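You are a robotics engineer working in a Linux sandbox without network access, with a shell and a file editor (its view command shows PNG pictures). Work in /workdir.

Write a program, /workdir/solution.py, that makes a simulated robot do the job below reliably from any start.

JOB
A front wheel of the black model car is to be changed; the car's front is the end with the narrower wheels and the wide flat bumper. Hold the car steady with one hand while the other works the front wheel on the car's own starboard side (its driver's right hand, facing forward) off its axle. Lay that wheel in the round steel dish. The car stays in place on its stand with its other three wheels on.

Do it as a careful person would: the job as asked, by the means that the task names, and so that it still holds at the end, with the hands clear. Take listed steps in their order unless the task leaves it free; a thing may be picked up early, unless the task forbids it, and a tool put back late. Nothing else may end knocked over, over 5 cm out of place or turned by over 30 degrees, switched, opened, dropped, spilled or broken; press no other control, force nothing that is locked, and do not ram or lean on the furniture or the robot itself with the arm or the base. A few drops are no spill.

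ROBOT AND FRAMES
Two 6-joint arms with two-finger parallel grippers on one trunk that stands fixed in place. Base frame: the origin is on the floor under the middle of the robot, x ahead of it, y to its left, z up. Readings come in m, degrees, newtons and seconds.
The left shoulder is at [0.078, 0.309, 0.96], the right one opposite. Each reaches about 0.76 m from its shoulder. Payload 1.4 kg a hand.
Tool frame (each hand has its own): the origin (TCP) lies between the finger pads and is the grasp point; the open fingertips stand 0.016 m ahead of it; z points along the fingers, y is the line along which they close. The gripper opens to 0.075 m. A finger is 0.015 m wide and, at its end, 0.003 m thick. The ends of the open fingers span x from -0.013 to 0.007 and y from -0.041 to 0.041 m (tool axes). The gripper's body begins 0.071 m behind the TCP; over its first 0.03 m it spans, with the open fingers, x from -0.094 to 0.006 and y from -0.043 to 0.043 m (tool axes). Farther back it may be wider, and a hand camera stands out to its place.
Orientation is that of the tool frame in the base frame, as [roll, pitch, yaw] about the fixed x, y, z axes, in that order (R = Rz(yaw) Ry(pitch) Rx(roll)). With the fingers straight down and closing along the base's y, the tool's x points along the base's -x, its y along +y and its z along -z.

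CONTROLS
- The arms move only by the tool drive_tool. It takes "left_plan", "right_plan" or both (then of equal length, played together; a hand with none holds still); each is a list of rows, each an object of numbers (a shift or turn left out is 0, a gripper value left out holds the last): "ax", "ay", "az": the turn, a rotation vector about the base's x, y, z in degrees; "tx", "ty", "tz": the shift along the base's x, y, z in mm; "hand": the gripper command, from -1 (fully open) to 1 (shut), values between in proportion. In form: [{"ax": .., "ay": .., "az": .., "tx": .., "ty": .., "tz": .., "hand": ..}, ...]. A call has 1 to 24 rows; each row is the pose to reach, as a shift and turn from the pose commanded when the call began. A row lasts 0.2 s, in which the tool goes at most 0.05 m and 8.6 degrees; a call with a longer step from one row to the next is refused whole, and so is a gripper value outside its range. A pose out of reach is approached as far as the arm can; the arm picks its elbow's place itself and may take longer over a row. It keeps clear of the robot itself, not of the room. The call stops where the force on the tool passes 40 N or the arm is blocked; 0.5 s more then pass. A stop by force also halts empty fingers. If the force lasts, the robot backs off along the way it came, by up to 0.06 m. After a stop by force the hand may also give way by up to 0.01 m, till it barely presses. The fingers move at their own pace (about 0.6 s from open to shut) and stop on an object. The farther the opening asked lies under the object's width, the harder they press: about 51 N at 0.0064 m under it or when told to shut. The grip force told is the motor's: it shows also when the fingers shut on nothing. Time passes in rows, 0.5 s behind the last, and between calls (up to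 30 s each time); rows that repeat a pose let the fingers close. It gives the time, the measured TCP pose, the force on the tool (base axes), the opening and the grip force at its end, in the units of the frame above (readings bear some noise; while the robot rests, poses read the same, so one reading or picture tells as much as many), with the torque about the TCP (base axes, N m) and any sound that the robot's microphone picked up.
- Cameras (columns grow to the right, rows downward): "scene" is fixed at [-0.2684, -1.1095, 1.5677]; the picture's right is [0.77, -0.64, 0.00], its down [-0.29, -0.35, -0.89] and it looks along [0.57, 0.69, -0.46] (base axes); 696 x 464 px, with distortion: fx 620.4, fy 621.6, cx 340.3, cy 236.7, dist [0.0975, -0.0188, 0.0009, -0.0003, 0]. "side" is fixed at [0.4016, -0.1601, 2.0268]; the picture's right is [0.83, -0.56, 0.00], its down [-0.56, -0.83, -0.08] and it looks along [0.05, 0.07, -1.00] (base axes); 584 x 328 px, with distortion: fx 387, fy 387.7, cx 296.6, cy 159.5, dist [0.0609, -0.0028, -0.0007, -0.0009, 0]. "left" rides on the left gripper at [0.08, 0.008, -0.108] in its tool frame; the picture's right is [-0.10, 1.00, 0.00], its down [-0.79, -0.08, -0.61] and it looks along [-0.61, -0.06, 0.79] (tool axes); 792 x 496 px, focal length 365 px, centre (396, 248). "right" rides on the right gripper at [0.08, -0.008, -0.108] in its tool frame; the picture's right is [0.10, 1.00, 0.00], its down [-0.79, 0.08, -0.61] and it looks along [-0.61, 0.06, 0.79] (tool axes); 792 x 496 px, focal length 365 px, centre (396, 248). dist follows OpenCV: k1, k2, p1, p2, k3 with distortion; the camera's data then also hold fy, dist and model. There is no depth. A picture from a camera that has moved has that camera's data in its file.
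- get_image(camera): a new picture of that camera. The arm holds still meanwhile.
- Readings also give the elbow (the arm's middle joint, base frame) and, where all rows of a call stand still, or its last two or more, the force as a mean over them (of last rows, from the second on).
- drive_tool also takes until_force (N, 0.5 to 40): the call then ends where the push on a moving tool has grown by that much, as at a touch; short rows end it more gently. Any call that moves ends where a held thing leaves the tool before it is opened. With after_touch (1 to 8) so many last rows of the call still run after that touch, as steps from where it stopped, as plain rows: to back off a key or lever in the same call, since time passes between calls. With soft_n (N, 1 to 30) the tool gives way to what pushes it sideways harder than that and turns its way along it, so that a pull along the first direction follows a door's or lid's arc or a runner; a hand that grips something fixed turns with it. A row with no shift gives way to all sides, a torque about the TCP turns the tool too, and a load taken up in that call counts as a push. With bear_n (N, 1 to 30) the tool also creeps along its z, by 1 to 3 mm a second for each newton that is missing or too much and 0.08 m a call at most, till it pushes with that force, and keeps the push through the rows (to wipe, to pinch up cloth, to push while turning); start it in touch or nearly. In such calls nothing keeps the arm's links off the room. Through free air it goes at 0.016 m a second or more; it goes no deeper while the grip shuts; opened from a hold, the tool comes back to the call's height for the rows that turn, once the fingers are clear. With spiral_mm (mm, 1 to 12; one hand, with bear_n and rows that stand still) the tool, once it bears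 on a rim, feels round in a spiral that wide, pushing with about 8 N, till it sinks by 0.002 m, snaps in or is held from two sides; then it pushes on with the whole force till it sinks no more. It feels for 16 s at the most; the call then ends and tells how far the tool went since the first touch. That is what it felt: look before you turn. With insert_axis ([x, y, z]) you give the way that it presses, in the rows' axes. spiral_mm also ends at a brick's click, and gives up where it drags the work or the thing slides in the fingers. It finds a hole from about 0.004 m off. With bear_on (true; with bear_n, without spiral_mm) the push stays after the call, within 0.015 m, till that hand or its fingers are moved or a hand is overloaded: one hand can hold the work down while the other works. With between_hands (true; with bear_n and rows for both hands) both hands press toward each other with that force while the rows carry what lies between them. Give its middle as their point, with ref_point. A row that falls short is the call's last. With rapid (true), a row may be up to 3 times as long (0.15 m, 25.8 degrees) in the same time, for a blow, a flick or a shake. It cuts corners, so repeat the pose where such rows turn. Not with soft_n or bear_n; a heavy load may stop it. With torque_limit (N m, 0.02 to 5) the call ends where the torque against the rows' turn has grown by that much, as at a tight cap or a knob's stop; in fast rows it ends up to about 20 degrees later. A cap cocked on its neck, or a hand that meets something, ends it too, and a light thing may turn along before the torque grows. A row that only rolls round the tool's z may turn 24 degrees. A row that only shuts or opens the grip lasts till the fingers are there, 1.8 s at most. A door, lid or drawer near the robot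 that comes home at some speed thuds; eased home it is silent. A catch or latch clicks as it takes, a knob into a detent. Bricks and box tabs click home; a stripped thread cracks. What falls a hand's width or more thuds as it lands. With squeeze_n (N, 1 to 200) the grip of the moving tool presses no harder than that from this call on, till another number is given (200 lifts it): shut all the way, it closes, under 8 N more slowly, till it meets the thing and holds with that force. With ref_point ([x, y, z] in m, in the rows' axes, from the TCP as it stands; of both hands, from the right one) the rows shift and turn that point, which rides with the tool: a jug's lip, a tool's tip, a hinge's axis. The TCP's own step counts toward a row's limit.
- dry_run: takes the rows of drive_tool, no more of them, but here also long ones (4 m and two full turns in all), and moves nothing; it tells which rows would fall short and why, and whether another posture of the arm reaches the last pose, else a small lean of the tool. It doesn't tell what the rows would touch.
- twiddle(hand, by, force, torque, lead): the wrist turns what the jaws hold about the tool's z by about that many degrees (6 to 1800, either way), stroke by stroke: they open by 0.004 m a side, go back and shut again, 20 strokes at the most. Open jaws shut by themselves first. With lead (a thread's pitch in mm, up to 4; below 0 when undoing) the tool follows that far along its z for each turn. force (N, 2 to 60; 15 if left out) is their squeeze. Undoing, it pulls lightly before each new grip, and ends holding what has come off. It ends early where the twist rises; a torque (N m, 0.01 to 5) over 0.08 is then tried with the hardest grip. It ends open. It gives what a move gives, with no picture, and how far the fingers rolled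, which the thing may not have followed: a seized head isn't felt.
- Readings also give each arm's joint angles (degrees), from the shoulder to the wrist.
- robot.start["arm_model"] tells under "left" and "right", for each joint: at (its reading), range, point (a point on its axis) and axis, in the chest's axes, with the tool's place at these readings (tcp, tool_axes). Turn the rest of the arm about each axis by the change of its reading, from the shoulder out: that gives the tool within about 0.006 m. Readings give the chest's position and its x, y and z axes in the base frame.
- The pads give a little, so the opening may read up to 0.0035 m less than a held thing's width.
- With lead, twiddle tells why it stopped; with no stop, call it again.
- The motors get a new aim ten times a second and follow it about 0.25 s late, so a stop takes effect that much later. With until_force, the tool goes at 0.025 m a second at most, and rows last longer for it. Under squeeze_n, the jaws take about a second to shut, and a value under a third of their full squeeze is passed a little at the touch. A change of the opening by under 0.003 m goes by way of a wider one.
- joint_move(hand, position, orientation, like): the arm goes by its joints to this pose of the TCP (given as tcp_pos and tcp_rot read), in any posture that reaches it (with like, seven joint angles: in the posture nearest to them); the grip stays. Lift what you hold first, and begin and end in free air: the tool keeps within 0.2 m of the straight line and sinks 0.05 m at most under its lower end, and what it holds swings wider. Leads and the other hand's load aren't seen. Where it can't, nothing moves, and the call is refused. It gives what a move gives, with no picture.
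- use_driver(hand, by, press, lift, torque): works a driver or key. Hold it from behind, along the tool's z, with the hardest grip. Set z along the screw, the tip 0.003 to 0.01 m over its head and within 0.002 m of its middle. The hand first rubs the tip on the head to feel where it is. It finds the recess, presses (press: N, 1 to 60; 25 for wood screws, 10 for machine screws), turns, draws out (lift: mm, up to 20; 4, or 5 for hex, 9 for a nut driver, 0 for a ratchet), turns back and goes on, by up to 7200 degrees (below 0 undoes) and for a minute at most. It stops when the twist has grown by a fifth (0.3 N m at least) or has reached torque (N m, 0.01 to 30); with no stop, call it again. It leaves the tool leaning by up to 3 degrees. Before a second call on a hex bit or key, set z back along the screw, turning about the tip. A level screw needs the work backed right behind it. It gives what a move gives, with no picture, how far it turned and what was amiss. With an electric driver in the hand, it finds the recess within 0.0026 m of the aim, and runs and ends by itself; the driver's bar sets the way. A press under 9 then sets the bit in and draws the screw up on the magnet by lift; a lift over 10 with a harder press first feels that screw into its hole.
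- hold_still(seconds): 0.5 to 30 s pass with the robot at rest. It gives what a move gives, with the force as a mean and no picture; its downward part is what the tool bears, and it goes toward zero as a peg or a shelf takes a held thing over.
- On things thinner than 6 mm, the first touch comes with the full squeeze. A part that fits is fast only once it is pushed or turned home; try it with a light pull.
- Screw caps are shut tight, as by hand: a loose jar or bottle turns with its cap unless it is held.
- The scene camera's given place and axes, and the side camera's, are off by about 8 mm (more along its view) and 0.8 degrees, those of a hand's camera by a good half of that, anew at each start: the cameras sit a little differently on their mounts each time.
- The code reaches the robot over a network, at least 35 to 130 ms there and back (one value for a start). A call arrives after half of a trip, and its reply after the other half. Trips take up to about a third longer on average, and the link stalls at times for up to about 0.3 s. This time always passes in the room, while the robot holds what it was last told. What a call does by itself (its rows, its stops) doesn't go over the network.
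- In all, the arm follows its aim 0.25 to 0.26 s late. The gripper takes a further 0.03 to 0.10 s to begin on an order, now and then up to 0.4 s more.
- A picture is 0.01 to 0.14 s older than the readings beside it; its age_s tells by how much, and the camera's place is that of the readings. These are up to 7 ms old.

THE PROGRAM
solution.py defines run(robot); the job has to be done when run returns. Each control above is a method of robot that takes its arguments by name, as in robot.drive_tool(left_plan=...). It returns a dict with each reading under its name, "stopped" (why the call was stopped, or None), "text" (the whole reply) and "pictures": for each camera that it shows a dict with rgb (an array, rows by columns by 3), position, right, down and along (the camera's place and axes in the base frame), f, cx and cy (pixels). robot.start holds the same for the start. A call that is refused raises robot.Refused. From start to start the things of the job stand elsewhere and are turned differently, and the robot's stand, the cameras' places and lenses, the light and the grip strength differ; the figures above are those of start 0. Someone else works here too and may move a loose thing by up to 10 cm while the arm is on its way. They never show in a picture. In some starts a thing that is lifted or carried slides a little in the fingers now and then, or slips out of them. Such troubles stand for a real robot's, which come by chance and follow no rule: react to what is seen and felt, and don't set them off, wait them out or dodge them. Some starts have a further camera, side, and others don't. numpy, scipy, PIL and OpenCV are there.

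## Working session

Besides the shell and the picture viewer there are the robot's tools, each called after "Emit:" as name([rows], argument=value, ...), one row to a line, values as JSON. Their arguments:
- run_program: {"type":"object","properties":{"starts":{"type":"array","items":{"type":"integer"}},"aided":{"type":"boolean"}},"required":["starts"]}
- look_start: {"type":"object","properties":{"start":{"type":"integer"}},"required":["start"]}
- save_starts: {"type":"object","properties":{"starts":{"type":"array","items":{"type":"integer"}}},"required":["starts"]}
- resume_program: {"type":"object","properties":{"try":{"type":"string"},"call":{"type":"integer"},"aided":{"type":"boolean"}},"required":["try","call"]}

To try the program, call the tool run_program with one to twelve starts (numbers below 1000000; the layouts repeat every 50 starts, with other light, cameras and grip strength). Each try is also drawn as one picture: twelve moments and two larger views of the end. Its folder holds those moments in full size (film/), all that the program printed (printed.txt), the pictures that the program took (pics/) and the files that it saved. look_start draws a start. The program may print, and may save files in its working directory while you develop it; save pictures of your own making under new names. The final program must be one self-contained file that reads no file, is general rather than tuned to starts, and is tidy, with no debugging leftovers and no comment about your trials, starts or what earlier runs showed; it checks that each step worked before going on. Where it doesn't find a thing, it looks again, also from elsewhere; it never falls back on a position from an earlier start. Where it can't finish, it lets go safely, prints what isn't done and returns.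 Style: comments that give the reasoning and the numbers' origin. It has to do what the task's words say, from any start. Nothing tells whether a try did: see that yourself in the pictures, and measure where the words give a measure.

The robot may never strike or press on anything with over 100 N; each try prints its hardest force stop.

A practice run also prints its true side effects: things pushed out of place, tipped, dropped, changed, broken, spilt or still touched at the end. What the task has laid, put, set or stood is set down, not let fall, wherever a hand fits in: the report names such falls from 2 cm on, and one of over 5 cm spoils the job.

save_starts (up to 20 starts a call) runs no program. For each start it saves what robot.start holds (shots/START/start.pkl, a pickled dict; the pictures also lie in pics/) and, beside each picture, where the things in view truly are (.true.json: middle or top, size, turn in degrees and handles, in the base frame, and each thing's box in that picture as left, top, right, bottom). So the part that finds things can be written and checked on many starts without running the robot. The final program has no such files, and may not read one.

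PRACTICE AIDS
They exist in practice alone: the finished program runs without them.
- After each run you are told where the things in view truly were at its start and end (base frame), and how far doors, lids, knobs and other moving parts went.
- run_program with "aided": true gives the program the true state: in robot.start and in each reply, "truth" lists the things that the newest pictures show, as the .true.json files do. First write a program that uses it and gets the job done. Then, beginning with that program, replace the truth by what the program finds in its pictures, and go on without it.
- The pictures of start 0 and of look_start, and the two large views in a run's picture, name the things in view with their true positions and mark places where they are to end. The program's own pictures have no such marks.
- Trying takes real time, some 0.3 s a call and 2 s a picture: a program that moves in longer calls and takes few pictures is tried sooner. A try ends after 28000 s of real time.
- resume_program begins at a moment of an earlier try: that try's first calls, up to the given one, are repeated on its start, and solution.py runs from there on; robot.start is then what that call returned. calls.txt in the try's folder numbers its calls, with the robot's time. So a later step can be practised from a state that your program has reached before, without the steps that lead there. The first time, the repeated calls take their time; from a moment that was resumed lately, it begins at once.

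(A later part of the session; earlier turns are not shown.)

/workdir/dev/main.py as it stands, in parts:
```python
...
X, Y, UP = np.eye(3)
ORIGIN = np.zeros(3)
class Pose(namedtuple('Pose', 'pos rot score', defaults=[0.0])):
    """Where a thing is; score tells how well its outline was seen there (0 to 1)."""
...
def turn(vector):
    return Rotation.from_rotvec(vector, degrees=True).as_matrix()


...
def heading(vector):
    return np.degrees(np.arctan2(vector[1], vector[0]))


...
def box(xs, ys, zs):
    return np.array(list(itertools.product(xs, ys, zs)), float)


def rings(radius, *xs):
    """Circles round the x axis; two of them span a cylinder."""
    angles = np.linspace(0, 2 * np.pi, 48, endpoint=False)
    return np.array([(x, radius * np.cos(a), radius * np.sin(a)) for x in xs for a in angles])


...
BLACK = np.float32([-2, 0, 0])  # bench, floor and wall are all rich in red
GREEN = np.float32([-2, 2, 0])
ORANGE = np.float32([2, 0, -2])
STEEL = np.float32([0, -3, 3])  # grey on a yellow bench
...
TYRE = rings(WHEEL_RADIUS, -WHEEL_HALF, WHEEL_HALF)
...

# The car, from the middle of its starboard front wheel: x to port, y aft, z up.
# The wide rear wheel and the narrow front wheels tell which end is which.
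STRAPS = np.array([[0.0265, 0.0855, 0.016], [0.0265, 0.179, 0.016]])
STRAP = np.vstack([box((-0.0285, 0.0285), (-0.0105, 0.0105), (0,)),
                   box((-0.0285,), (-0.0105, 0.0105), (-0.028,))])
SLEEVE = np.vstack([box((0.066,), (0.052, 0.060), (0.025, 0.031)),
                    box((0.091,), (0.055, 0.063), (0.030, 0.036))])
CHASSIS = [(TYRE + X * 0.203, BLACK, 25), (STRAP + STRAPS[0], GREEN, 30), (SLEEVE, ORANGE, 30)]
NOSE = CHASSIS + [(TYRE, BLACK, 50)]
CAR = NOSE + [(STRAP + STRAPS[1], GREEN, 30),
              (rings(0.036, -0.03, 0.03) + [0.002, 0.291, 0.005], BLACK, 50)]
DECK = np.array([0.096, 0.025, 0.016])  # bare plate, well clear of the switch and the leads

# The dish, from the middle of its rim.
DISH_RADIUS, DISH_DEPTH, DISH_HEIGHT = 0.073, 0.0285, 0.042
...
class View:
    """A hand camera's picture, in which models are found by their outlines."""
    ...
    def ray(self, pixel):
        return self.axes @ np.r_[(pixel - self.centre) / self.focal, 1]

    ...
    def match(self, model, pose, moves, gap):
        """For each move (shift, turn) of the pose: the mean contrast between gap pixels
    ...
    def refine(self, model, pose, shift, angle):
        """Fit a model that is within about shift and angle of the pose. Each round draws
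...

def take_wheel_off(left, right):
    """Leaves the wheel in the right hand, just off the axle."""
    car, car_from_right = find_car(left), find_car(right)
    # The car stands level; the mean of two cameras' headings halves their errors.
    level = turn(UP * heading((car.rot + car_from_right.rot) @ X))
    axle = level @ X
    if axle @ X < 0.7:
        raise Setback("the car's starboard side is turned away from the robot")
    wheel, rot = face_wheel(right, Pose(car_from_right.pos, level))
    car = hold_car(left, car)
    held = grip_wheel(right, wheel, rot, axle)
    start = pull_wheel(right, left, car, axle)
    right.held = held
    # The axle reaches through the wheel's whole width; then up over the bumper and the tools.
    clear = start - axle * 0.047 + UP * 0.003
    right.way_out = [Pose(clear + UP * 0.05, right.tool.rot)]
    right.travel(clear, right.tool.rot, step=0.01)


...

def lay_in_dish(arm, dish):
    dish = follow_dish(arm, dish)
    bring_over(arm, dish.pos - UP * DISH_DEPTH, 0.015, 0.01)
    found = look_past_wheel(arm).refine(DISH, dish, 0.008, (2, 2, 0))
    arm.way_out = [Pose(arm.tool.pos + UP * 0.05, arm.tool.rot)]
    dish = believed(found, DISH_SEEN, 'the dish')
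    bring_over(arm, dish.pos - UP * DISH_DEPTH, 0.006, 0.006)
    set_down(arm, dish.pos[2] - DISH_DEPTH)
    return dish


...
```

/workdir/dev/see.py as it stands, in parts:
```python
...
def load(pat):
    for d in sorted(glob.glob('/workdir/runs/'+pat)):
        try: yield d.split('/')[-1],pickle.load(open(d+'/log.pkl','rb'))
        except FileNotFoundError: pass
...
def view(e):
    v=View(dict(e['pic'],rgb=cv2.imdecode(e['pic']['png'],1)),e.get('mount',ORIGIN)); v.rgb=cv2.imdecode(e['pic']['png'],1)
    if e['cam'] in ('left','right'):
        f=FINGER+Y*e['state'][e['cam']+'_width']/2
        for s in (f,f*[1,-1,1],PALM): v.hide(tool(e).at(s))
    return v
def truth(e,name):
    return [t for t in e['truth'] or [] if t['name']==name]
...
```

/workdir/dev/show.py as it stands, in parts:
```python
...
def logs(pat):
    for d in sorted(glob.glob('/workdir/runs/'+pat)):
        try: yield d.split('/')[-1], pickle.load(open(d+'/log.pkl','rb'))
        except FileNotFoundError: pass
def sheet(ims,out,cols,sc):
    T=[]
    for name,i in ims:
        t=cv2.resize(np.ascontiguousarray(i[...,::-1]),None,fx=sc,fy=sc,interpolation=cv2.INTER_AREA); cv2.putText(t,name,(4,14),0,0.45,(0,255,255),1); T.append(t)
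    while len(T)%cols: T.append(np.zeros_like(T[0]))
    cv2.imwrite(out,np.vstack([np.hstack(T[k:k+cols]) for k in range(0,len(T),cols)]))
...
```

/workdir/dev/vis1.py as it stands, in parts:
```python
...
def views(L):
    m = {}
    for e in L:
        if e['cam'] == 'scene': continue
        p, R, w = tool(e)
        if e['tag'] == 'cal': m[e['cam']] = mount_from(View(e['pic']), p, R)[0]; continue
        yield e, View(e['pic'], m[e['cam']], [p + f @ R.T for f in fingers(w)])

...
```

```bash
cd /workdir; cut -c1-210 runs/018_start47/notes.txt | sed 's/take_wheel_off/two/; s/lay_in_dish/lid/' | tail -n +12 | head -110; ls runs/018_start47
```

```text
    #4 two/find_car CAR [0.5692 0.2173 0.8754] 0.35 d[0. 0. 0.] r[   2.4    6.7 -177.8]
    #4 two/find_car CAR [ 0.5358 -0.046   0.8769] 0.49 d[16.  2. -1.] r[ 3.  -0.7  4.5]
    #4 two/find_car CAR [ 0.5362 -0.046   0.8762] 0.49 d[ 0. -0. -1.] r[ 3.2 -1.3  4.6]
16.9 r two/find_car/stand_by/travel d[0, 251, 1] -> [0.3277, -0.1518, 1.1097] F[-2.5, -1.6, -3.0] w0.0751 q[29, 0, 0, 75, 79, 91, 3] 
    #5 two/find_car CAR [ 0.5511 -0.0489  0.8737] 0.49 d[ 9. -0.  3.] r[ 2.7 -0.7  1.9]
    #5 two/find_car CAR [ 0.5512 -0.0486  0.8735] 0.49 d[ 0.  0. -0.] r[ 2.7 -0.8  1.9]
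    #5 two/find_car CAR [ 0.4695 -0.0792  0.9238] 0.40 d[36.  2. -5.] r[ -3.   -3.7 -10.2]
    #5 two/find_car CAR [ 0.4714 -0.0783  0.9221] 0.42 d[ 2.  1. -2.] r[ -3.   -4.3 -10.1]
    #5 two/find_car CAR [0.5351 0.2287 0.8825] 0.30 d[-30.   8.  12.] r[   3.5    6.4 -164.9]
    #5 two/find_car CAR [0.5324 0.2274 0.8891] 0.34 d[-3. -1.  7.] r[   6.3    9.2 -163.9]
    #5 two/find_car CAR [0.6665 0.3502 0.6925] 0.20 d[-8. -7.  7.] r[ -0.2  -1.3 -67.9]
    #5 two/find_car CAR [0.666  0.3491 0.6923] 0.20 d[-1. -1. -0.] r[ -0.4  -1.9 -67.8]
    #5 two/find_car CAR [0.5935 0.1512 0.9331] 0.24 d[13.  6.  5.] r[  4.9  -0.6 155. ]
    #5 two/find_car CAR [0.5935 0.1515 0.9307] 0.24 d[ 0.  0. -2.] r[  6.2  -0.3 154.9]
    #5 two/find_car CAR [0.9549 0.3919 0.6843] 0.32 d[12.  9. -1.] r[ -2.6   6.6 113.2]
    #5 two/find_car CAR [0.9526 0.3939 0.686 ] 0.35 d[-2.  2.  2.] r[ -5.2   8.6 113.3]
21.9 r two/face_wheel/travel d[132, 98, -106] -> [0.4627, -0.0524, 1.0099] F[1.2, -0.2, 3.5] w0.0751 q[40, 3, 0, 128, -27, 121, 28] 
23.7 r two/face_wheel/travel d[-3, -1, -136] -> [0.4604, -0.0527, 0.8728] F[-0.8, 0.6, -2.0] w0.0751 q[40, 28, 0, 139, -62, 121, 29] 
    #6 two/face_wheel WHEEL [ 0.5324 -0.0504  0.903 ] 0.69 d[-19.  -2.  29.] r[-0.8 -0.3  2.3]
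25.6 r two/face_wheel/settle/travel d[12, -1, 30] -> [0.4686, -0.0548, 0.8936] F[-3.2, -1.4, -0.8] w0.0751 q[39, 23, 0, 137, -54, 120, 28] 
26.4 r two/face_wheel/settle/nudge d[3, 1, 7] -> [0.4712, -0.0543, 0.8989] F[-1.1, 1.0, -3.2] w0.0751 q[39, 22, 0, 136, -52, 120, 28] 
27.1 r two/face_wheel/settle/nudge d[1, 0, 3] -> [0.4716, -0.0539, 0.9017] F[-0.2, 0.2, -3.3] w0.0751 q[39, 22, 0, 136, -51, 120, 28] 
    #7 two/face_wheel WHEEL [ 0.535  -0.0497  0.9051] 0.73 d[3. 1. 2.] r[ 0.9 -1.1  2.3]
28.9 l two/hold_car/grip d[0, 0, 0] -> [0.3299, 0.1594, 1.1113] F[-0.9, -0.8, 2.0] w0.0000 q[30, 0, 0, 75, 80, 98, 16] 
32.0 l two/hold_car/travel d[240, -138, -96] -> [0.5671, 0.0212, 1.0177] F[-11.2, 6.5, -4.8] w0.0000 q[33, 41, 0, 49, 48, 91, -52] 
    #8 two/hold_car NOSE [ 0.5327 -0.0531  0.894 ] 0.48 d[-3. -7. 18.] r[-1.5 -0.6  5.6]
33.9 l two/hold_car/travel d[35, -26, -52] -> [0.604, -0.0045, 0.9683] F[-12.5, 7.9, -3.6] w0.0000 q[33, 56, 0, 36, 48, 91, -52] 
    #9 two/hold_car NOSE [ 0.5308 -0.0541  0.8956] 0.58 d[-2. -1.  2.] r[-1.9  0.2  4.9]
36.0 l two/hold_car/travel d[11, -11, -31] -> [0.6149, -0.0135, 0.9365] F[0.4, 0.1, 0.1] w0.0000 q[33, 62, 0, 31, 46, 91, -52] 
37.4 l two/hold_car/travel d[0, -2, -17] -> [0.6199, -0.0165, 0.9278] F[5.4, -3.2, 4.0] w0.0000 q[33, 61, 0, 34, 42, 91, -52] 
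38.8 l two/hold_car/press d[-16, 8, -35] -> [0.6198, -0.0165, 0.9261] F[2.8, -2.9, 6.8] w0.0000 q[33, 61, 0, 36, 41, 91, -52] 
40.5 l two/hold_car/press d[-12, 22, -65] -> [0.6205, -0.0151, 0.9222] F[-11.2, 4.3, 15.9] w0.0000 q[33, 61, 0, 36, 41, 91, -52] 
    #10 two/hold_car CHASSIS [ 0.5291 -0.0538  0.8912] 0.47 d[-2.  0. -4.] r[-1.8  1.2  4.2]
41.8 r two/grip_wheel/settle/travel d[23, 2, 2] -> [0.4956, -0.0513, 0.9126] F[-2.2, -0.8, 4.3] w0.0751 q[36, 23, 0, 131, -49, 118, 28] 
42.7 r two/grip_wheel/settle/nudge d[0, 0, -5] -> [0.4959, -0.0512, 0.9077] F[-1.9, 0.2, 2.5] w0.0751 q[36, 24, 0, 131, -50, 118, 28] 
43.5 r two/grip_wheel/settle/nudge d[-1, 0, -2] -> [0.4962, -0.051, 0.9077] F[-0.6, -0.1, 2.6] w0.0751 q[36, 24, 0, 131, -51, 118, 28] 
44.3 r two/grip_wheel/settle/nudge d[-1, -1, -2] -> [0.496, -0.051, 0.9055] F[0.3, 0.0, 3.7] w0.0751 q[36, 25, 0, 131, -51, 118, 28] 
    #11 two/grip_wheel WHEEL [ 0.5338 -0.0491  0.9038] 0.71 d[-1.  1. -1.] r[ 0.9 -0.2  2.8]
45.5 r two/grip_wheel/settle/travel d[13, 0, -2] -> [0.5068, -0.0517, 0.9028] F[-3.6, -2.2, 1.4] w0.0751 q[35, 26, 0, 129, -51, 116, 27] 
46.3 r two/grip_wheel/settle/nudge d[1, 1, 1] -> [0.5081, -0.051, 0.9035] F[-1.7, -0.3, -0.1] w0.0751 q[35, 26, 0, 129, -51, 116, 27] 
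    #12 two/grip_wheel WHEEL [ 0.5345 -0.0487  0.9041] 0.65 d[1. 0. 0.] r[-0.9  0.6  2.8]
47.5 r two/grip_wheel/settle/travel d[15, 2, 1] -> [0.5205, -0.0505, 0.9046] F[-3.4, -1.8, 0.5] w0.0751 q[34, 28, 0, 126, -49, 115, 27] 
48.2 r two/grip_wheel/settle/nudge d[2, 1, 0] -> [0.5207, -0.0502, 0.9048] F[-3.6, -2.0, 1.2] w0.0751 q[34, 28, 0, 126, -49, 116, 27] 
49.0 r two/grip_wheel/settle/nudge d[2, 1, -1] -> [0.5208, -0.0502, 0.9048] F[-3.5, -1.7, 0.3] w0.0751 q[34, 28, 0, 126, -49, 116, 27] 
49.8 r two/grip_wheel/settle/nudge d[2, 1, -1] -> [0.5208, -0.0502, 0.9048] F[-3.3, -1.5, 1.6] w0.0751 q[34, 28, 0, 126, -49, 116, 27] 
50.6 r two/grip_wheel/settle/nudge d[2, 1, -1] -> [0.5209, -0.0502, 0.9049] F[-3.7, -2.0, 0.8] w0.0751 q[34, 28, 0, 126, -49, 116, 27] 
    #13 two/grip_wheel WHEEL [ 0.5357 -0.0483  0.904 ] 0.65 d[ 1.  0. -0.] r[ 0.8 -0.1  3. ]
51.6 r two/grip_wheel/settle/travel d[4, 1, -1] -> [0.5209, -0.0502, 0.9049] F[-3.4, -1.2, 0.4] w0.0751 q[34, 28, 0, 126, -49, 116, 27] 
!! ['row 1 (row 1: the arm would meet the other arm; short by 0.004 m and 0.0 degrees)'] None
52.3 r two/grip_wheel/settle/nudge d[3, 1, -1] -> [0.5209, -0.0502, 0.9049] F[-3.2, -1.9, 0.9] w0.0751 q[34, 28, 0, 126, -49, 116, 27] 
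53.1 r two/grip_wheel/settle/nudge d[3, 1, -1] -> [0.521, -0.0502, 0.9049] F[-3.2, -2.2, 1.5] w0.0751 q[34, 28, 0, 126, -49, 116, 27] 
53.9 r two/grip_wheel/settle/nudge d[3, 1, -1] -> [0.521, -0.0502, 0.9049] F[-2.8, -1.1, 0.8] w0.0751 q[34, 28, 0, 126, -49, 116, 27] 
54.7 r two/grip_wheel/settle/nudge d[3, 1, -1] -> [0.521, -0.0502, 0.9049] F[-2.9, -1.6, 0.3] w0.0751 q[34, 28, 0, 126, -49, 116, 27] 
    #14 two/grip_wheel WHEEL [ 0.5366 -0.0487  0.9039] 0.66 d[ 1. -0. -0.] r[ 0.5 -0.4  3. ]
55.6 r two/grip_wheel/settle/travel d[5, 1, -1] -> [0.5212, -0.0503, 0.905] F[-3.3, -1.5, 0.7] w0.0751 q[34, 28, 0, 126, -49, 116, 27] 
!! ['row 1 (row 1: the arm would meet the other arm; short by 0.005 m and 0.0 degrees)'] None
56.4 r two/grip_wheel/settle/nudge d[3, 1, -1] -> [0.5212, -0.0503, 0.905] F[-3.4, -1.5, 1.0] w0.0751 q[34, 28, 0, 126, -49, 116, 27] 
!! ['row 1 (row 1: the arm would meet the other arm; short by 0.003 m and 0.0 degrees)'] None
57.2 r two/grip_wheel/settle/nudge d[3, 1, -1] -> [0.5213, -0.0502, 0.905] F[-2.0, -1.2, 0.2] w0.0751 q[34, 28, 0, 126, -49, 116, 27] 
!! ['row 1 (row 1: the arm would meet the other arm; short by 0.003 m and 0.0 degrees)'] None
58.0 r two/grip_wheel/settle/nudge d[3, 1, -1] -> [0.5213, -0.0502, 0.905] F[-2.4, -1.9, 1.9] w0.0751 q[34, 28, 0, 126, -49, 115, 27] 
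!! ['row 1 (row 1: the arm would meet the other arm; short by 0.003 m and 0.0 degrees)'] None
58.8 r two/grip_wheel/settle/nudge d[3, 1, -1] -> [0.5213, -0.0502, 0.905] F[-2.2, -1.0, 1.3] w0.0751 q[34, 28, 0, 126, -49, 115, 27] 
!! ['row 1 (row 1: the arm would meet the other arm; short by 0.003 m and 0.0 degrees)'] None
    #15 two/grip_wheel WHEEL [ 0.5374 -0.0493  0.9038] 0.68 d[ 1. -1. -0.] r[-2.1  0.1  3.3]
60.3 r two/grip_wheel/grip d[0, 0, 0] -> [0.5216, -0.0508, 0.9048] F[-2.3, -1.0, 1.3] w0.0686 q[34, 28, 0, 126, -49, 116, 27] 
61.1 r two/pull_wheel/nudge d[-5, 0, 0] -> [0.5207, -0.0492, 0.9051] F[3.9, 1.7, -0.3] w0.0686 q[34, 28, 0, 126, -49, 116, 27] 
61.9 r two/pull_wheel/nudge d[-5, 0, 0] -> [0.5203, -0.049, 0.9054] F[10.9, 4.4, 0.7] w0.0686 q[35, 28, 0, 126, -49, 116, 27] 
62.6 r two/pull_wheel/nudge d[-5, 0, 0] -> [0.5111, -0.0506, 0.9036] F[4.5, 0.6, 0.5] w0.0686 q[35, 27, 0, 128, -50, 116, 27] pop
64.1 r two/travel d[-36, -3, 4] -> [0.4699, -0.0549, 0.8962] F[3.5, 2.3, -0.1] w0.0686 q[38, 22, 0, 136, -50, 119, 28] 
66.7 l back_out/press d[27, -29, 100] -> [0.6237, -0.0171, 0.9274] F[-4.5, 2.1, 1.1] w0.0000 q[33, 60, 0, 37, 39, 92, -52] 
68.1 l back_out/travel d[-20, 13, 61] -> [0.5987, -0.003, 0.9645] F[-0.1, -0.3, -2.4] w0.0000 q[33, 56, 0, 35, 50, 91, -52] 
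69.8 l back_out/travel d[-32, 24, 73] -> [0.5678, 0.0189, 1.0381] F[-1.2, 1.2, -3.9] w0.0000 q[32, 45, 0, 37, 57, 90, -52] 
71.2 r back_out/travel d[5, 1, 62] -> [0.4728, -0.0548, 0.9554] F[-1.3, -1.4, -3.5] w0.0686 q[38, 12, 0, 133, -41, 120, 28] 
76.6 r lid/follow_dish/bring_over/travel d[183, -445, 12] -> [0.6587, -0.4942, 0.9813] F[-11.7, 2.6, -2.1] w0.0686 q[-11, 60, 0, 27, 61, 102, -111] 
    #16 lid/follow_dish/look_past_wheel WHEEL [ 0.666  -0.4962  0.9662] 0.71 d[ 0.  0. -1.] r[-108.1   40.1   62.1]
    #16 lid/follow_dish/look_past_wheel DISH [ 0.6782 -0.4844  0.897 ] 0.76 d[ 7. 19. 10.] r[-0.5  0.  -0. ]
79.4 r lid/bring_over/travel d[6, 13, -52] -> [0.6627, -0.4835, 0.9298] F[-10.1, 1.7, -1.6] w0.0686 q[-10, 60, 0, 38, 53, 104, -112] 
    #17 lid/look_past_wheel WHEEL [ 0.669  -0.4856  0.9143] 0.71 d[-0.  0. -0.] r[-108.7   42.4   67.7]
    #17 lid/look_past_wheel DISH [ 0.679  -0.4795  0.8951] 0.76 d[ 1.  5. -2.] r[-1.4  1.4  0. ]
80.8 r lid/bring_over/travel d[3, 7, -12] -> [0.6662, -0.4778, 0.9207] F[0.8, -1.2, 2.9] w0.0686 q[-9, 60, 0, 39, 51, 104, -112] 
81.6 r lid/set_down/nudge d[0, 0, -6] -> [0.6656, -0.4774, 0.9106] F[4.5, -0.6, 1.5] w0.0686 q[-9, 60, 0, 41, 49, 104, -112] 
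82.4 r lid/set_down/nudge d[0, 0, -6] -> [0.6686, -0.4775, 0.9096] F[2.8, -0.9, 1.6] w0.0686 q[-9, 60, 0, 42, 48, 104, -112] 
83.2 r lid/set_down/nudge d[0, 0, -6] -> [0.6711, -0.4784, 0.9099] F[9.9, -2.6, 3.7] w0.0686 q[-9, 60, 0, 43, 46, 105, -112] 
84.0 r lid/set_down/nudge d[0, 0, -6] -> [0.672, -0.4791, 0.9098] F[5.4, -0.5, 3.7] w0.0686 q[-9, 60, 0, 44, 45, 105, -112] 
84.7 r lid/set_down/nudge d[0, 0, -6] -> [0.6734, -0.4794, 0.9098] F[8.0, -1.4, 5.9] w0.0686 q[-9, 60, 0, 44, 44, 105, -112] 
86.2 r lid/set_down/grip d[0, 0, 0] -> [0.6751, -0.4793, 0.9111] F[5.2, -0.8, 5.4] w0.0748 q[-9, 60, 0, 44, 43, 105, -113] 
88.0 r lid/set_down/travel d[-22, 4, 49] -> [0.6477, -0.4741, 0.9277] F[10.8, -1.9, 0.7] w0.0751 q[-9, 54, 0, 50, 47, 105, -112] 
    #18  WHEEL [ 0.6836 -0.4915  0.8723] 0.30 d[  5. -12. -12.] r[-2.5 83.2 -2. ]
90.5 l grip d[0, 0, 0] -> [0.5656, 0.0199, 1.0448] F[-2.8, 0.8, -2.3] w0.0751 q[32, 44, 0, 38, 57, 90, -52] 
92.2 r back_out/travel d[-24, -1, 82] -> [0.6237, -0.4722, 1.0061] F[-0.6, 0.9, -2.0] w0.0751 q[-9, 44, 0, 51, 54, 105, -112] 
95.3 l find_car/stand_by/travel d[-236, 140, 65] -> [0.333, 0.1593, 1.1126] F[1.8, -2.8, 0.0] w0.0751 q[30, 1, 0, 73, 81, 98, 16] 
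    #19 find_car CAR [0.5692 0.2128 0.8758] 0.31 d[13. -4. -4.] r[   3.6    1.2 -175.9]
    #19 find_car CAR [0.5694 0.2124 0.8761] 0.31 d[ 0. -0.  0.] r[   4.5    1.6 -175.5]
    #19 find_car CAR [ 0.5405 -0.0487  0.8812] 0.44 d[11.  3.  1.] r[2.  0.4 5.5]
    #19 find_car CAR [ 0.5403 -0.0487  0.8803] 0.44 d[-0. -0. -1.] r[2.3 0.1 5.6]
100.7 r find_dish/stand_by/travel d[-294, 72, 104] -> [0.3308, -0.4022, 1.1204] F[4.6, -1.4, 6.0] w0.0751 q[-22, -2, 0, 74, 83, 84, -15] 
    #20 find_dish DISH [ 0.6507 -0.4989  0.9006] 0.80 d[ 51. -73.   5.] r[-0.8  2.4 -0. ]
    #21  WHEEL [ 0.669  -0.506   0.8769] 0.56 d[ 18.  -7. -13.] r[-1.1 92.7 -1.1]
calls.txt
film
film.png
log.pkl
notes.txt
pics
printed.txt
solution.py
```

```bash
cd /workdir; cat dev/t_tune.py; cat dev/t_old.py; cat dev/show.py; cat dev/clear.py; cat runs/018_start47/printed.txt
```

```text
from see import *
import show, vis1
from scipy.optimize import minimize
np.set_printoptions(precision=1,suppress=True,linewidth=200)
D=[]; RC=turn(UP*3.6)
for n,L in list(show.logs('016*'))+list(show.logs('012*')):
    for e,v0 in vis1.views(L):
        if e['cam']=='left' and e['tag'] in ('survey','hover1','hover2'):
            v=View(e['pic'],ORIGIN); v.pos=v0.pos; v.clear=v0.clear; v.rgb=v0.rgb
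            w=np.array(e['truth']['model car']['centre'])+[-.106,-.116,-.04]; m=CAR if e['tag']=='survey' else NOSE
            D.append([v,v.search(m,Pose(w,RC),0.03,3),e['tag']=='survey'])
for n,L in load('018*'):
    e=L[2]; v=view(e); D.append([v,Pose(*max((f[2] for f in e['fits'] if f[2][1][0,0]>0.99),key=lambda p:p[2])),True])
def bumper(p):
    z,y0,y1,h1,y2,h2,y3=p/1000
    return np.array([(0.1015+s*h,y,z) for s in (-1,1) for h,y in ((0.02,y0),(h1,y1),(h2,y2),(h2,y3))])
def strap(p):
    x0,x1,y,h,z,x2,z2=p/1000
    return np.vstack([box((x0,x1),(y-h,y+h),(z,)),box((x2,),(y-h,y+h),(z2,))])
def sleeve(p):
    x0,y0,z0,x1,y1,z1,a,b=p/1000
    return np.vstack([box((x0,),(y0-a,y0+a),(z0-b,z0+b)),box((x1,),(y1-a,y1+a),(z1-b,z1+b))])
def wheel(p):
    x,y,z,r,h=p/1000; return rings(r,-h,h)+[x,y,z]
P=[[bumper,STEEL,50,[-12,-100,-90,70,-70,115,-50],1],[strap,GREEN,30,[0,55,85.5,10.5,16,-2,-5],1],[sleeve,ORANGE,30,[66,56,28,91,59,33,4,3],1],[wheel,BLACK,25,[203,0,0,34.5,17.5],1],[strap,GREEN,30,[0,55,179,10.5,16,-2,-5],0],[wheel,BLACK,50,[2,291,5,36,30],0]]
def sc(c,tint,near,imgs,gap):
    out=[]
    for (v,pose,sv),img in zip(D,imgs):
        if not(sv or near): continue
        pts,nn=v.outline(c,pose,60); u=v.project(pose.at(pts))[None]
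        out.append((np.tanh(sample(img,u-gap*nn)-sample(img,u+gap*nn))*sample(v.clear,u)).mean())
    return np.mean(out)
for it in range(2):
    for part in P:
        f,tint,n,p,near=part; p=np.array(p,float)
        for gap in ((6,2.5) if it==0 else (2.5,)):
            imgs=[cv2.GaussianBlur(d[0].log@tint,(0,0),gap/2.5) for d in D]; s0=sc(f(p),tint,near,imgs,gap)
            r=minimize(lambda x:-sc(f(x),tint,near,imgs,gap),p,method='Nelder-Mead',options=dict(initial_simplex=p+np.vstack([np.zeros(len(p)),np.eye(len(p))*gap]),maxfev=350)); p=r.x
        part[3]=p; print(it,f.__name__,p,round(s0,2),round(-r.fun,2))
    for d in D:
        m=[(TYRE,BLACK,50)]+[(f(p),t,n) for f,t,n,p,near in P if near or d[2]]
        d[1]=d[0].refine(m,d[1],0.005,2)
M.T=[(TYRE,BLACK,50)]+[(f(p),t,n) for f,t,n,p,near in P]
sheet([('',draw(D[i][0],[('T',D[i][1],(0,255,255))])[:400,100:700]) for i in (3,4,5,7,-2,-4)],'/workdir/pics/m1.png',3,1)
import sys,time; sys.path.insert(0,'/workdir/dev')
import vis1; from show import logs
from main import *
np.set_printoptions(precision=2,suppress=True,linewidth=200)
for n,L in list(logs('016*'))+list(logs('012*')):
    out=[]
    for e in L:
        if e['tag'] in('survey','after','end'):
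            v=View(e['pic'],ORIGIN); t=time.time()
            if e['cam']=='left':
                w=np.array(e['truth']['model car']['centre'])+[-.106,-.116,-.04]; c=spot_car(v); out+=[e['tag'],((c.pos-w)*1000).round(),round(heading(c.rot@X),1),round(float(c.score),2)]
            else:
                d=np.r_[e['truth']['steel parts dish']['centre'][:2],0.892]; c=v.search(DISH,Pose(np.array([.6,-.42,.896]),np.eye(3)),(0.22, 0.28, 0.045), (2, 2, 0)); out+=['D',((c.pos-d)*1000).round(),round(float(c.score),2),'w',round(float(wheel_in_dish(v,c).score),2)]
    print(n,*out,round(time.time()-t,1))
print(np.allclose(pointing(30,20,50),vis1.ori(30,20,50)))
import sys,pickle,cv2,numpy as np,glob
def logs(pat):
    for d in sorted(glob.glob('/workdir/runs/'+pat)):
        try: yield d.split('/')[-1], pickle.load(open(d+'/log.pkl','rb'))
        except FileNotFoundError: pass
def sheet(ims,out,cols,sc):
    T=[]
    for name,i in ims:
        t=cv2.resize(np.ascontiguousarray(i[...,::-1]),None,fx=sc,fy=sc,interpolation=cv2.INTER_AREA); cv2.putText(t,name,(4,14),0,0.45,(0,255,255),1); T.append(t)
    while len(T)%cols: T.append(np.zeros_like(T[0]))
    cv2.imwrite(out,np.vstack([np.hstack(T[k:k+cols]) for k in range(0,len(T),cols)]))
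if __name__=='__main__':
    pat,cam,tags,cols,sc=sys.argv[1:6]
    sheet([(n+' '+e['tag'],np.asarray(e['pic']['rgb'])) for n,L in logs(pat) for e in L if e['cam'] in cam and e['tag'] in tags.split(',')],'/workdir/pics/m1.png',int(cols),float(sc))
from kin import *
from scipy.spatial import cKDTree
import itertools
def box(x,y,z,d=0.008):
    g=[np.linspace(a,b,max(2,int((b-a)/d)+1)) for a,b in (x,y,z)]
    return np.stack(np.meshgrid(*g),-1).reshape(-1,3)
def seg(a,b,r,n=12): 
    P=np.linspace(a,b,n); return np.c_[P,np.full(n,r)]
def Z(P): return np.c_[P,np.zeros(len(P))]
def hand(side,w):
    S=[Z(box((-0.094,0.006),(-0.043,0.043),(-0.101,-0.071),0.012))]
    for t in np.linspace(0.3,1,7):
        for s in (-1,1):
            P=box((-0.013-0.075*t*t,0.005),(w/2,w/2+0.003+0.022*t),(0.016-0.087*t,)*2,0.012); P[:,1]*=s; S.append(Z(P))
    S.append(seg([-0.044,0,-0.11],[-0.044,0,-0.18],0.031))
    c=[0.083,0.008 if side=='left' else -0.008,-0.115]
    S.append(seg([-0.02,0,-0.13],c,0.007)); S.append(np.array([c+[0.018]]))
    return np.vstack(S)
def body(side,q,w):
    p,R,P=fk(side,q,pts=True); H=hand(side,w); H[:,:3]=p+H[:,:3]@R.T
    q0=q.copy(); q0[6]=0; p0,R0=fk(side,q0)
    c=p0+R0@[-0.044,0,-0.166]
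    return np.vstack([H,seg(c-R0[:,0]*0.06,c-R0[:,0]*0.08,0.038,3),seg(P[3],P[4],0.04),seg(P[4],c-R0[:,2]*0.05,0.035,4)])
CAR=[((-0.005,0.055),(0.06,0.23),0.03),((0.15,0.21),(0.06,0.23),0.03),((0.08,0.125),(0.09,0.15),0.03),((0.02,0.17),(0.055,0.075),0.038),((0.09,0.15),(0.14,0.22),0.06),((0.06,0.15),(0.185,0.195),0.10),((-0.0175,0.0175),(-0.025,0.025),0.035),((0.05,0.15),(-0.01,0),0.036),((-0.03,0.23),(0.28,0.31),0.07)]
RC=Rot.from_euler('z',3.6,degrees=True).as_matrix()
def carclear(B,w):
    P=(B[:,:3]-w)@RC; out=[]
    for x,y,z in CAR:
        d=np.maximum(0,np.maximum(np.array([x[0],y[0],-1])-P,P-np.array([x[1],y[1],z])))
        out.append((np.linalg.norm(d,axis=1)-B[:,3]).min())
    return np.array(out)
def dist(A,B):
    return (np.linalg.norm(A[:,None,:3]-B[None,:,:3],axis=2)-A[:,None,3]-B[None,:,3]).min()
Q0=[0,40,0,80,30,90,0]
def right(w,pitch,tw,yaw=0,back=-0.012):
    a=RC[:,0]; R=Rot.from_rotvec(a*tw,degrees=True).as_matrix()@ori(pitch,3.6+yaw)
    q,e,r=ik('right',w-a*(0.0175+back),R,Q0); return q,e+r
def left(w,roll,spot=(0.095,0.028,0.016),dy=0,elbow=35,pitch=None):
    s=w+RC@spot; az=np.degrees(np.arctan2(s[1]-0.3,s[0]-0.06))
    for p in (range(14,62,2) if pitch is None else [pitch]):
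        R=ori(p,az+dy,roll); q,e,r=ik('left',s-R[:,2]*0.016+[0,0,0.03],R,Q0)
        if e+r<0.5 and q[3]>elbow: break
    return ik('left',s-R[:,2]*0.016,R,Q0)[0],p
if __name__=='__main__':
    np.set_printoptions(precision=0,suppress=True,linewidth=200)
    w=np.array([0.478,-0.047,0.896])
    print('blocked case',[round(1000*dist(body('left',left(w,45,pitch=47)[0],0),body('right',right(w,55,0,back=b)[0],0.075))) for b in (0.05,0.03,-0.01)])
    print('ok case',1000*dist(body('left',left(w,35,pitch=50)[0],0),body('right',right(w,62,25)[0],0.075)))
    w=np.array([0.528,-0.097,0.896]); print('ok 41',1000*dist(body('left',left(w,55,pitch=52)[0],0),body('right',right(w,72,20)[0],0.075)))
    RS=[(72,20),(80,20),(72,35),(80,35),(88,20)]
    for xy in [(0.528,-0.097),(0.528,0.003),(0.428,-0.097),(0.428,0.003)]:
        w=np.r_[xy,0.896]; print(xy,[(r,right(w,*r)[0][4].round(),round(right(w,*r,back=0.05)[1])) for r in RS])
        BR=[body('right',right(w,*r)[0],0.075) for r in RS]
        for roll in (-110,-90,-70,55,70,80,90,110):
            q,p=left(w,roll); B=body('left',q,0)
            print('  roll',roll,'pitch',p,'car',carclear(B,w)*1000,'arm',np.array([dist(B,b) for b in BR])*1000)
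!! 51.6 right take_wheel_off/grip_wheel/settle/travel ['row 1 (row 1: the arm would meet the other arm; short by 0.004 m and 0.0 degrees)'] None None
!! 55.6 right take_wheel_off/grip_wheel/settle/travel ['row 1 (row 1: the arm would meet the other arm; short by 0.005 m and 0.0 degrees)'] None None
!! 56.4 right take_wheel_off/grip_wheel/settle/nudge ['row 1 (row 1: the arm would meet the other arm; short by 0.003 m and 0.0 degrees)'] None None
!! 57.2 right take_wheel_off/grip_wheel/settle/nudge ['row 1 (row 1: the arm would meet the other arm; short by 0.003 m and 0.0 degrees)'] None None
!! 58.0 right take_wheel_off/grip_wheel/settle/nudge ['row 1 (row 1: the arm would meet the other arm; short by 0.003 m and 0.0 degrees)'] None None
!! 58.8 right take_wheel_off/grip_wheel/settle/nudge ['row 1 (row 1: the arm would meet the other arm; short by 0.003 m and 0.0 degrees)'] None None
```

```bash
cd /workdir; cp dev/main.py dev/main_v18.py; python - <<'E'
import sys; sys.path.insert(0,'dev')
from see import *
ims=[]
for n,L in load('018_start4*'):
    for i in (2,4,9):
        if i<len(L): ims.append((n+' %d'%i,view(L[i]).rgb))
sheet(ims,'pics/m1.png',3,0.8)
E
```

```text
(no output)
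```

View /workdir/pics/m1.png

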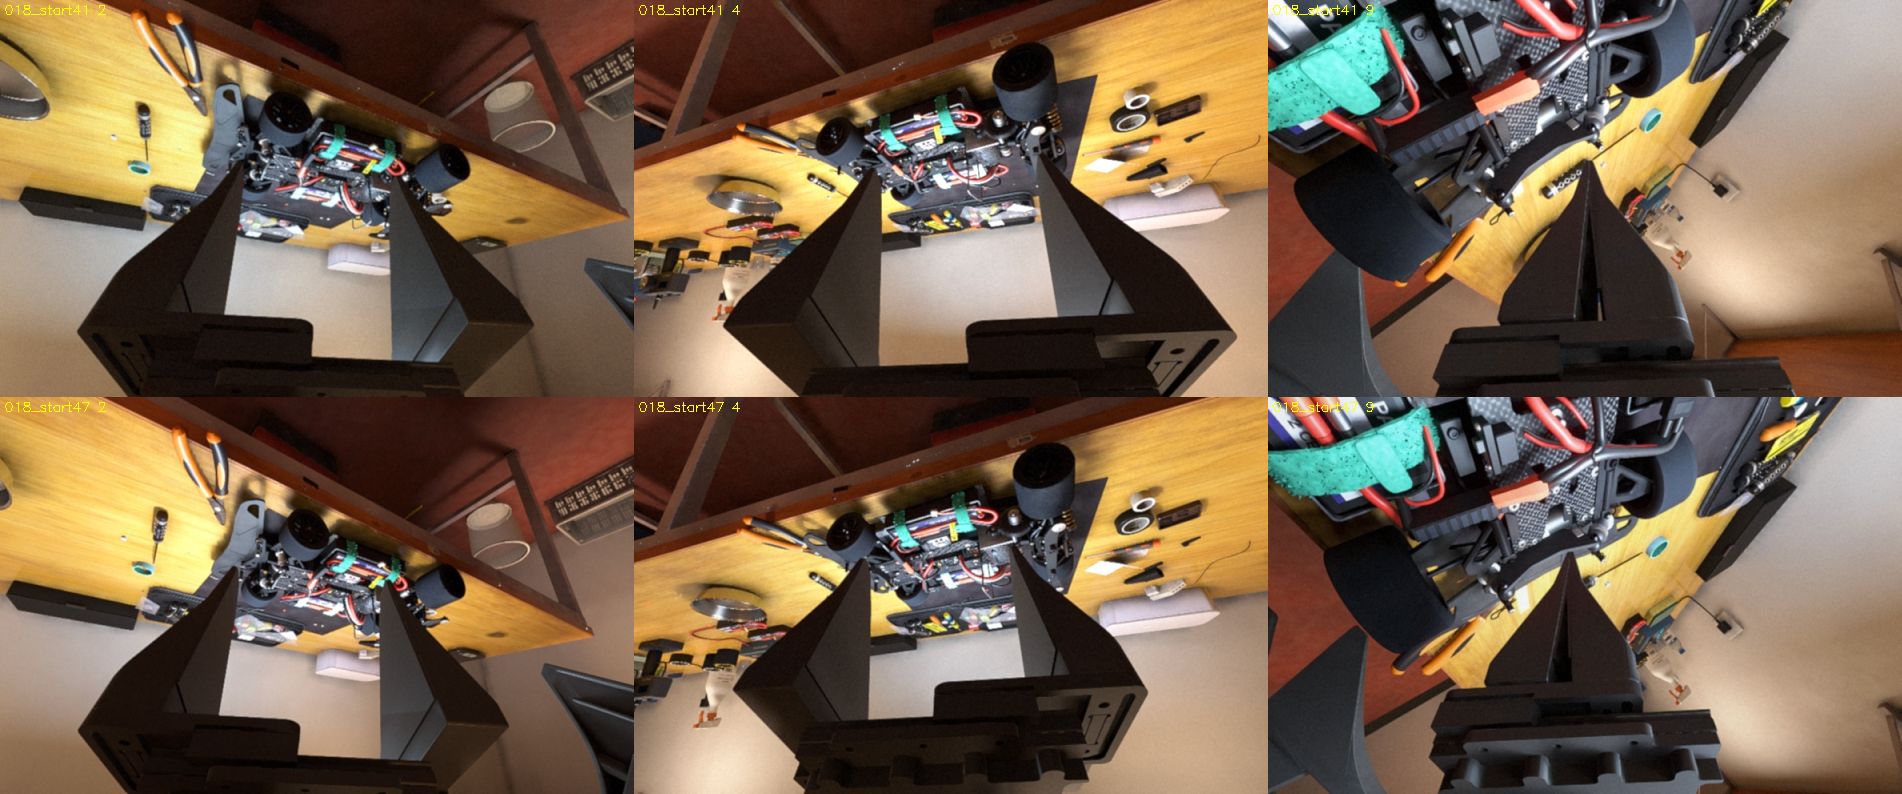

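```bash
cd /workdir; python - <<'E'
import re
s=open('dev/main.py').read()
a=s.index("# The car, from the middle"); b=s.index("DECK = ")
s=s[:a]+'''# The car, from the middle of its starboard front wheel: x to port, y aft, z up.
# The bumper and the narrow and wide wheels tell which end is which.
STRAPS = np.array([[0.0295, 0.085, 0.019], [0.0295, 0.178, 0.019]])
STRAP = np.vstack([box((-0.0245, 0.0245), (-0.008, 0.008), (0,)),
                   box((-0.0325,), (-0.008, 0.008), (-0.014,))])
SLEEVE = np.vstack([box((0.065,), (0.053, 0.059), (0.022, 0.032)),
                    box((0.091,), (0.054, 0.060), (0.026, 0.036))])
BUMPER = box((-0.0165, 0.2195), (-0.09, -0.054), (-0.015,))
PORT_HOLLOW = rings(0.0257, 0.175) + [0, 0.008, 0.017]
REAR_TYRE = rings(0.036, -0.032, 0.032) + [0.004, 0.291, 0.005]
CHASSIS = [(PORT_HOLLOW, BLACK, 25), (STRAP + STRAPS[0], GREEN, 30), (SLEEVE, ORANGE, 30)]
NOSE = CHASSIS + [(TYRE, BLACK, 50)]
CAR = NOSE + [(STRAP + STRAPS[1], GREEN, 30), (REAR_TYRE, BLACK, 50), (BUMPER, STEEL, 30)]
'''+s[b:]
open('dev/main.py','w').write(s)
E
cat > dev/t_spot.py <<'E'
from see import *
import show, vis1, time
from multiprocessing import Pool
np.set_printoptions(precision=2,suppress=True,linewidth=220)
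D=[]
for n,L in list(show.logs('016*'))+list(show.logs('012*')):
    for e,v0 in vis1.views(L):
        if e['cam']=='left' and e['tag'] in ('survey',):
            v=View(e['pic'],ORIGIN); v.pos=v0.pos; v.clear=v0.clear; v.rgb=v0.rgb
            D.append((n+' l',v,np.array(e['truth']['model car']['centre'])+[-.106,-.116,-.04]))
for n,L in load(sys.argv[1]):
    for i,e in enumerate(L):
        if e['tag'].endswith('find_car') and truth(e,'model car'): D.append((n+' %s%d'%(e['cam'][0],i),view(e),np.array(truth(e,'model car')[0]['centre'])+[-.106,-.116,-.04]))
def hyp(view):
    green = ndimage.binary_opening(view.log @ GREEN > 0.8, iterations=2)
    labels, _ = ndimage.label(ndimage.binary_closing(green, iterations=3))
    largest = np.argsort(-np.bincount(labels.ravel())[1:])[:4] + 1
    rays = [view.ray(np.argwhere(labels == label).mean(0)[::-1]) for label in largest]
    rays = [ray / -ray[2] for ray in rays if ray[2] < 0]
    for front, rear in itertools.permutations(rays, 2):
        drop = np.linalg.norm(STRAPS[1] - STRAPS[0]) / np.linalg.norm(rear - front)
        if 0.12 < drop < 0.5:
            rot = turn(UP * (heading(rear - front) - 90))
            yield Pose(view.pos + front * drop - rot @ STRAPS[0], rot)
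def one(k):
    cv2.setNumThreads(1)
    n,v,w=D[k]; t=time.time(); T,Fa=[],[]
    for g in hyp(v):
        f=v.refine(CAR,v.refine(CAR,g,0.015,(3,3,6)),0.006,3)
        c,s=v.match(CAR,f,np.zeros((1,6)),2.5)
        parts=np.array([v.match([p],f,np.zeros((1,6)),2.5)[0][0] for p in CAR])
        (T if np.linalg.norm(f.pos-w)<0.05 else Fa).append((round(float(c[0]),2),round(float(f.score),2),parts,((f.pos-w)*1000).round(),round(heading(f.rot@X),1)))
    T.sort(key=lambda x:-x[0]); Fa.sort(key=lambda x:-x[0])
    return '%s T %s | F %s  %.1fs'%(n,' '.join(map(str,T[0])) if T else None,' '.join(map(str,Fa[0][:3])) if Fa else None,time.time()-t)
with Pool(6) as p: print('\n'.join(p.map(one,range(len(D)))))
E
nproc; OMP_NUM_THREADS=1 python dev/t_spot.py '018*'
```

```text
2
016_start0 l T 0.5 0.56 [0.56 0.48 0.43 0.59 0.51 0.57 0.28] [19.  5.  3.] 6.2 | F 0.29 0.35 [0.   0.56 0.29 0.34 0.31 0.38 0.01]  4.1s
016_start1 l T 0.46 0.5 [0.56 0.48 0.7  0.59 0.54 0.21 0.25] [ -0.  28. -15.] 6.2 | F 0.31 0.38 [0.   0.56 0.4  0.33 0.58 0.22 0.07]  5.2s
016_start15 l T 0.45 0.45 [0.6  0.36 0.39 0.53 0.53 0.47 0.23] [-1. -3. -8.] 0.7 | F 0.31 0.34 [0.13 0.55 0.52 0.2  0.55 0.21 0.09]  4.5s
016_start17 l T 0.56 0.57 [0.76 0.48 0.75 0.57 0.52 0.64 0.14] [27. -0. 12.] 6.6 | F 0.3 0.38 [0.   0.48 0.34 0.38 0.48 0.31 0.04]  5.2s
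016_start41 l T 0.54 0.56 [0.84 0.45 0.65 0.58 0.54 0.49 0.31] [ 17.  20. -19.] 6.0 | F 0.29 0.32 [ 0.22  0.58  0.18  0.25  0.31  0.41 -0.02]  4.3s
016_start47 l T 0.51 0.53 [0.69 0.44 0.67 0.58 0.56 0.48 0.15] [ 5. -0. -5.] 3.7 | F 0.28 0.33 [ 0.01  0.57  0.27  0.33  0.46  0.29 -0.02]  5.1s
016_start6 l T 0.5 0.56 [0.32 0.44 0.74 0.7  0.51 0.39 0.32] [12. -9.  9.] 2.8 | F 0.28 0.34 [0.   0.57 0.32 0.25 0.29 0.39 0.02]  4.5s
016_start7 l T 0.47 0.52 [0.46 0.43 0.61 0.66 0.54 0.35 0.2 ] [  2. -12.   7.] 1.3 | F 0.26 0.33 [0.   0.45 0.11 0.37 0.42 0.33 0.01]  5.3s
012_start13 l T 0.55 0.56 [0.7  0.48 0.68 0.6  0.55 0.58 0.25] [ -1. -20.   9.] -0.1 | F 0.34 0.41 [0.   0.61 0.49 0.39 0.6  0.22 0.02]  4.1s
012_start2 l T 0.52 0.56 [0.79 0.46 0.68 0.64 0.55 0.3  0.3 ] [ -9.   4. -12.] 1.0 | F 0.28 0.35 [0.   0.58 0.28 0.32 0.34 0.33 0.01]  5.2s
012_start41 l T 0.54 0.56 [0.84 0.44 0.65 0.59 0.53 0.49 0.29] [ 16.  20. -19.] 6.0 | F 0.28 0.32 [0.23 0.59 0.19 0.21 0.3  0.41 0.  ]  3.9s
018_start15 r2 T 0.44 0.46 [0.42 0.41 0.48 0.3  0.39 0.72 0.29] [  3. -14. -17.] 3.3 | F 0.23 0.23 [0.08 0.33 0.19 0.22 0.58 0.16 0.03]  4.8s
018_start15 l4 T 0.46 0.46 [0.68 0.36 0.47 0.51 0.54 0.45 0.21] [ 1. -1. -7.] 0.6 | F 0.31 0.35 [0.13 0.56 0.51 0.3  0.5  0.21 0.03]  5.3s
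018_start15 r5 T 0.43 0.45 [0.4  0.56 0.41 0.21 0.45 0.73 0.19] [ -6. -12. -18.] 2.1 | F 0.21 0.22 [0.03 0.42 0.17 0.09 0.53 0.24 0.03]  4.9s
018_start15 l17 T 0.45 0.45 [0.71 0.41 0.56 0.26 0.53 0.48 0.34] [ 3. -3. -9.] 1.5 | F 0.31 0.34 [-0.01  0.48  0.52  0.4   0.59  0.13  0.07]  5.1s
018_start41 r2 T 0.44 0.45 [0.31 0.6  0.27 0.31 0.62 0.68 0.23] [ -1.   1. -12.] 3.9 | F 0.3 0.32 [0.05 0.64 0.43 0.08 0.67 0.31 0.04]  4.8s
018_start41 l4 T 0.52 0.54 [0.81 0.43 0.59 0.59 0.55 0.48 0.23] [ 16.  17. -22.] 5.8 | F 0.32 0.36 [ 0.36  0.55  0.28  0.23  0.21  0.56 -0.01]  5.1s
018_start41 r5 T 0.43 0.44 [0.23 0.6  0.27 0.29 0.58 0.7  0.24] [ -2.   3. -12.] 3.8 | F 0.28 0.31 [0.01 0.66 0.34 0.05 0.62 0.27 0.13]  4.4s
018_start41 l11 T 0.54 0.55 [0.81 0.46 0.63 0.6  0.52 0.5  0.26] [ 15.  18. -20.] 6.2 | F 0.3 0.33 [0.23 0.57 0.27 0.24 0.46 0.34 0.01]  5.1s
018_start47 r2 T 0.42 0.44 [0.29 0.59 0.39 0.24 0.43 0.68 0.28] [12. -9. -5.] -0.7 | F 0.22 0.22 [0.05 0.27 0.26 0.18 0.57 0.19 0.02]  4.4s
018_start47 l4 T 0.51 0.54 [0.83 0.42 0.6  0.59 0.53 0.45 0.2 ] [ 7.  2. -6.] 3.1 | F 0.31 0.35 [0.27 0.62 0.34 0.26 0.34 0.32 0.01]  5.1s
018_start47 r5 T 0.41 0.45 [0.25 0.42 0.44 0.33 0.22 0.76 0.29] [16. -8. -6.] 0.2 | F 0.31 0.34 [ 0.3   0.32  0.15  0.34  0.31  0.62 -0.08]  9.4s
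018_start47 l19 T 0.46 0.49 [0.84 0.43 0.59 0.28 0.51 0.46 0.31] [10. -0. -6.] 4.5 | F 0.31 0.35 [0.31 0.44 0.22 0.28 0.58 0.32 0.03]  5.1s
018_start7 r2 T 0.4 0.4 [0.33 0.4  0.47 0.37 0.56 0.5  0.1 ] [10.  5. 33.] 4.8 | F 0.35 0.38 [-0.04  0.53  0.32  0.7   0.1   0.48  0.  ]  8.9s
018_start7 l4 T 0.49 0.54 [0.51 0.43 0.64 0.67 0.52 0.39 0.21] [  5. -11.   6.] 1.2 | F 0.29 0.35 [0.   0.55 0.27 0.33 0.37 0.34 0.01]  2.8s
018_start7 r5 T 0.41 0.41 [0.34 0.39 0.45 0.39 0.6  0.48 0.21] [13.  8. 29.] 4.9 | F 0.3 0.31 [0.26 0.42 0.5  0.27 0.42 0.24 0.02]  4.4s
018_start7 l18 T 0.42 0.47 [0.49 0.42 0.61 0.33 0.52 0.35 0.31] [  6. -12.   6.] 2.4 | F 0.27 0.32 [0.   0.36 0.35 0.36 0.53 0.19 0.01]  6.3s
```

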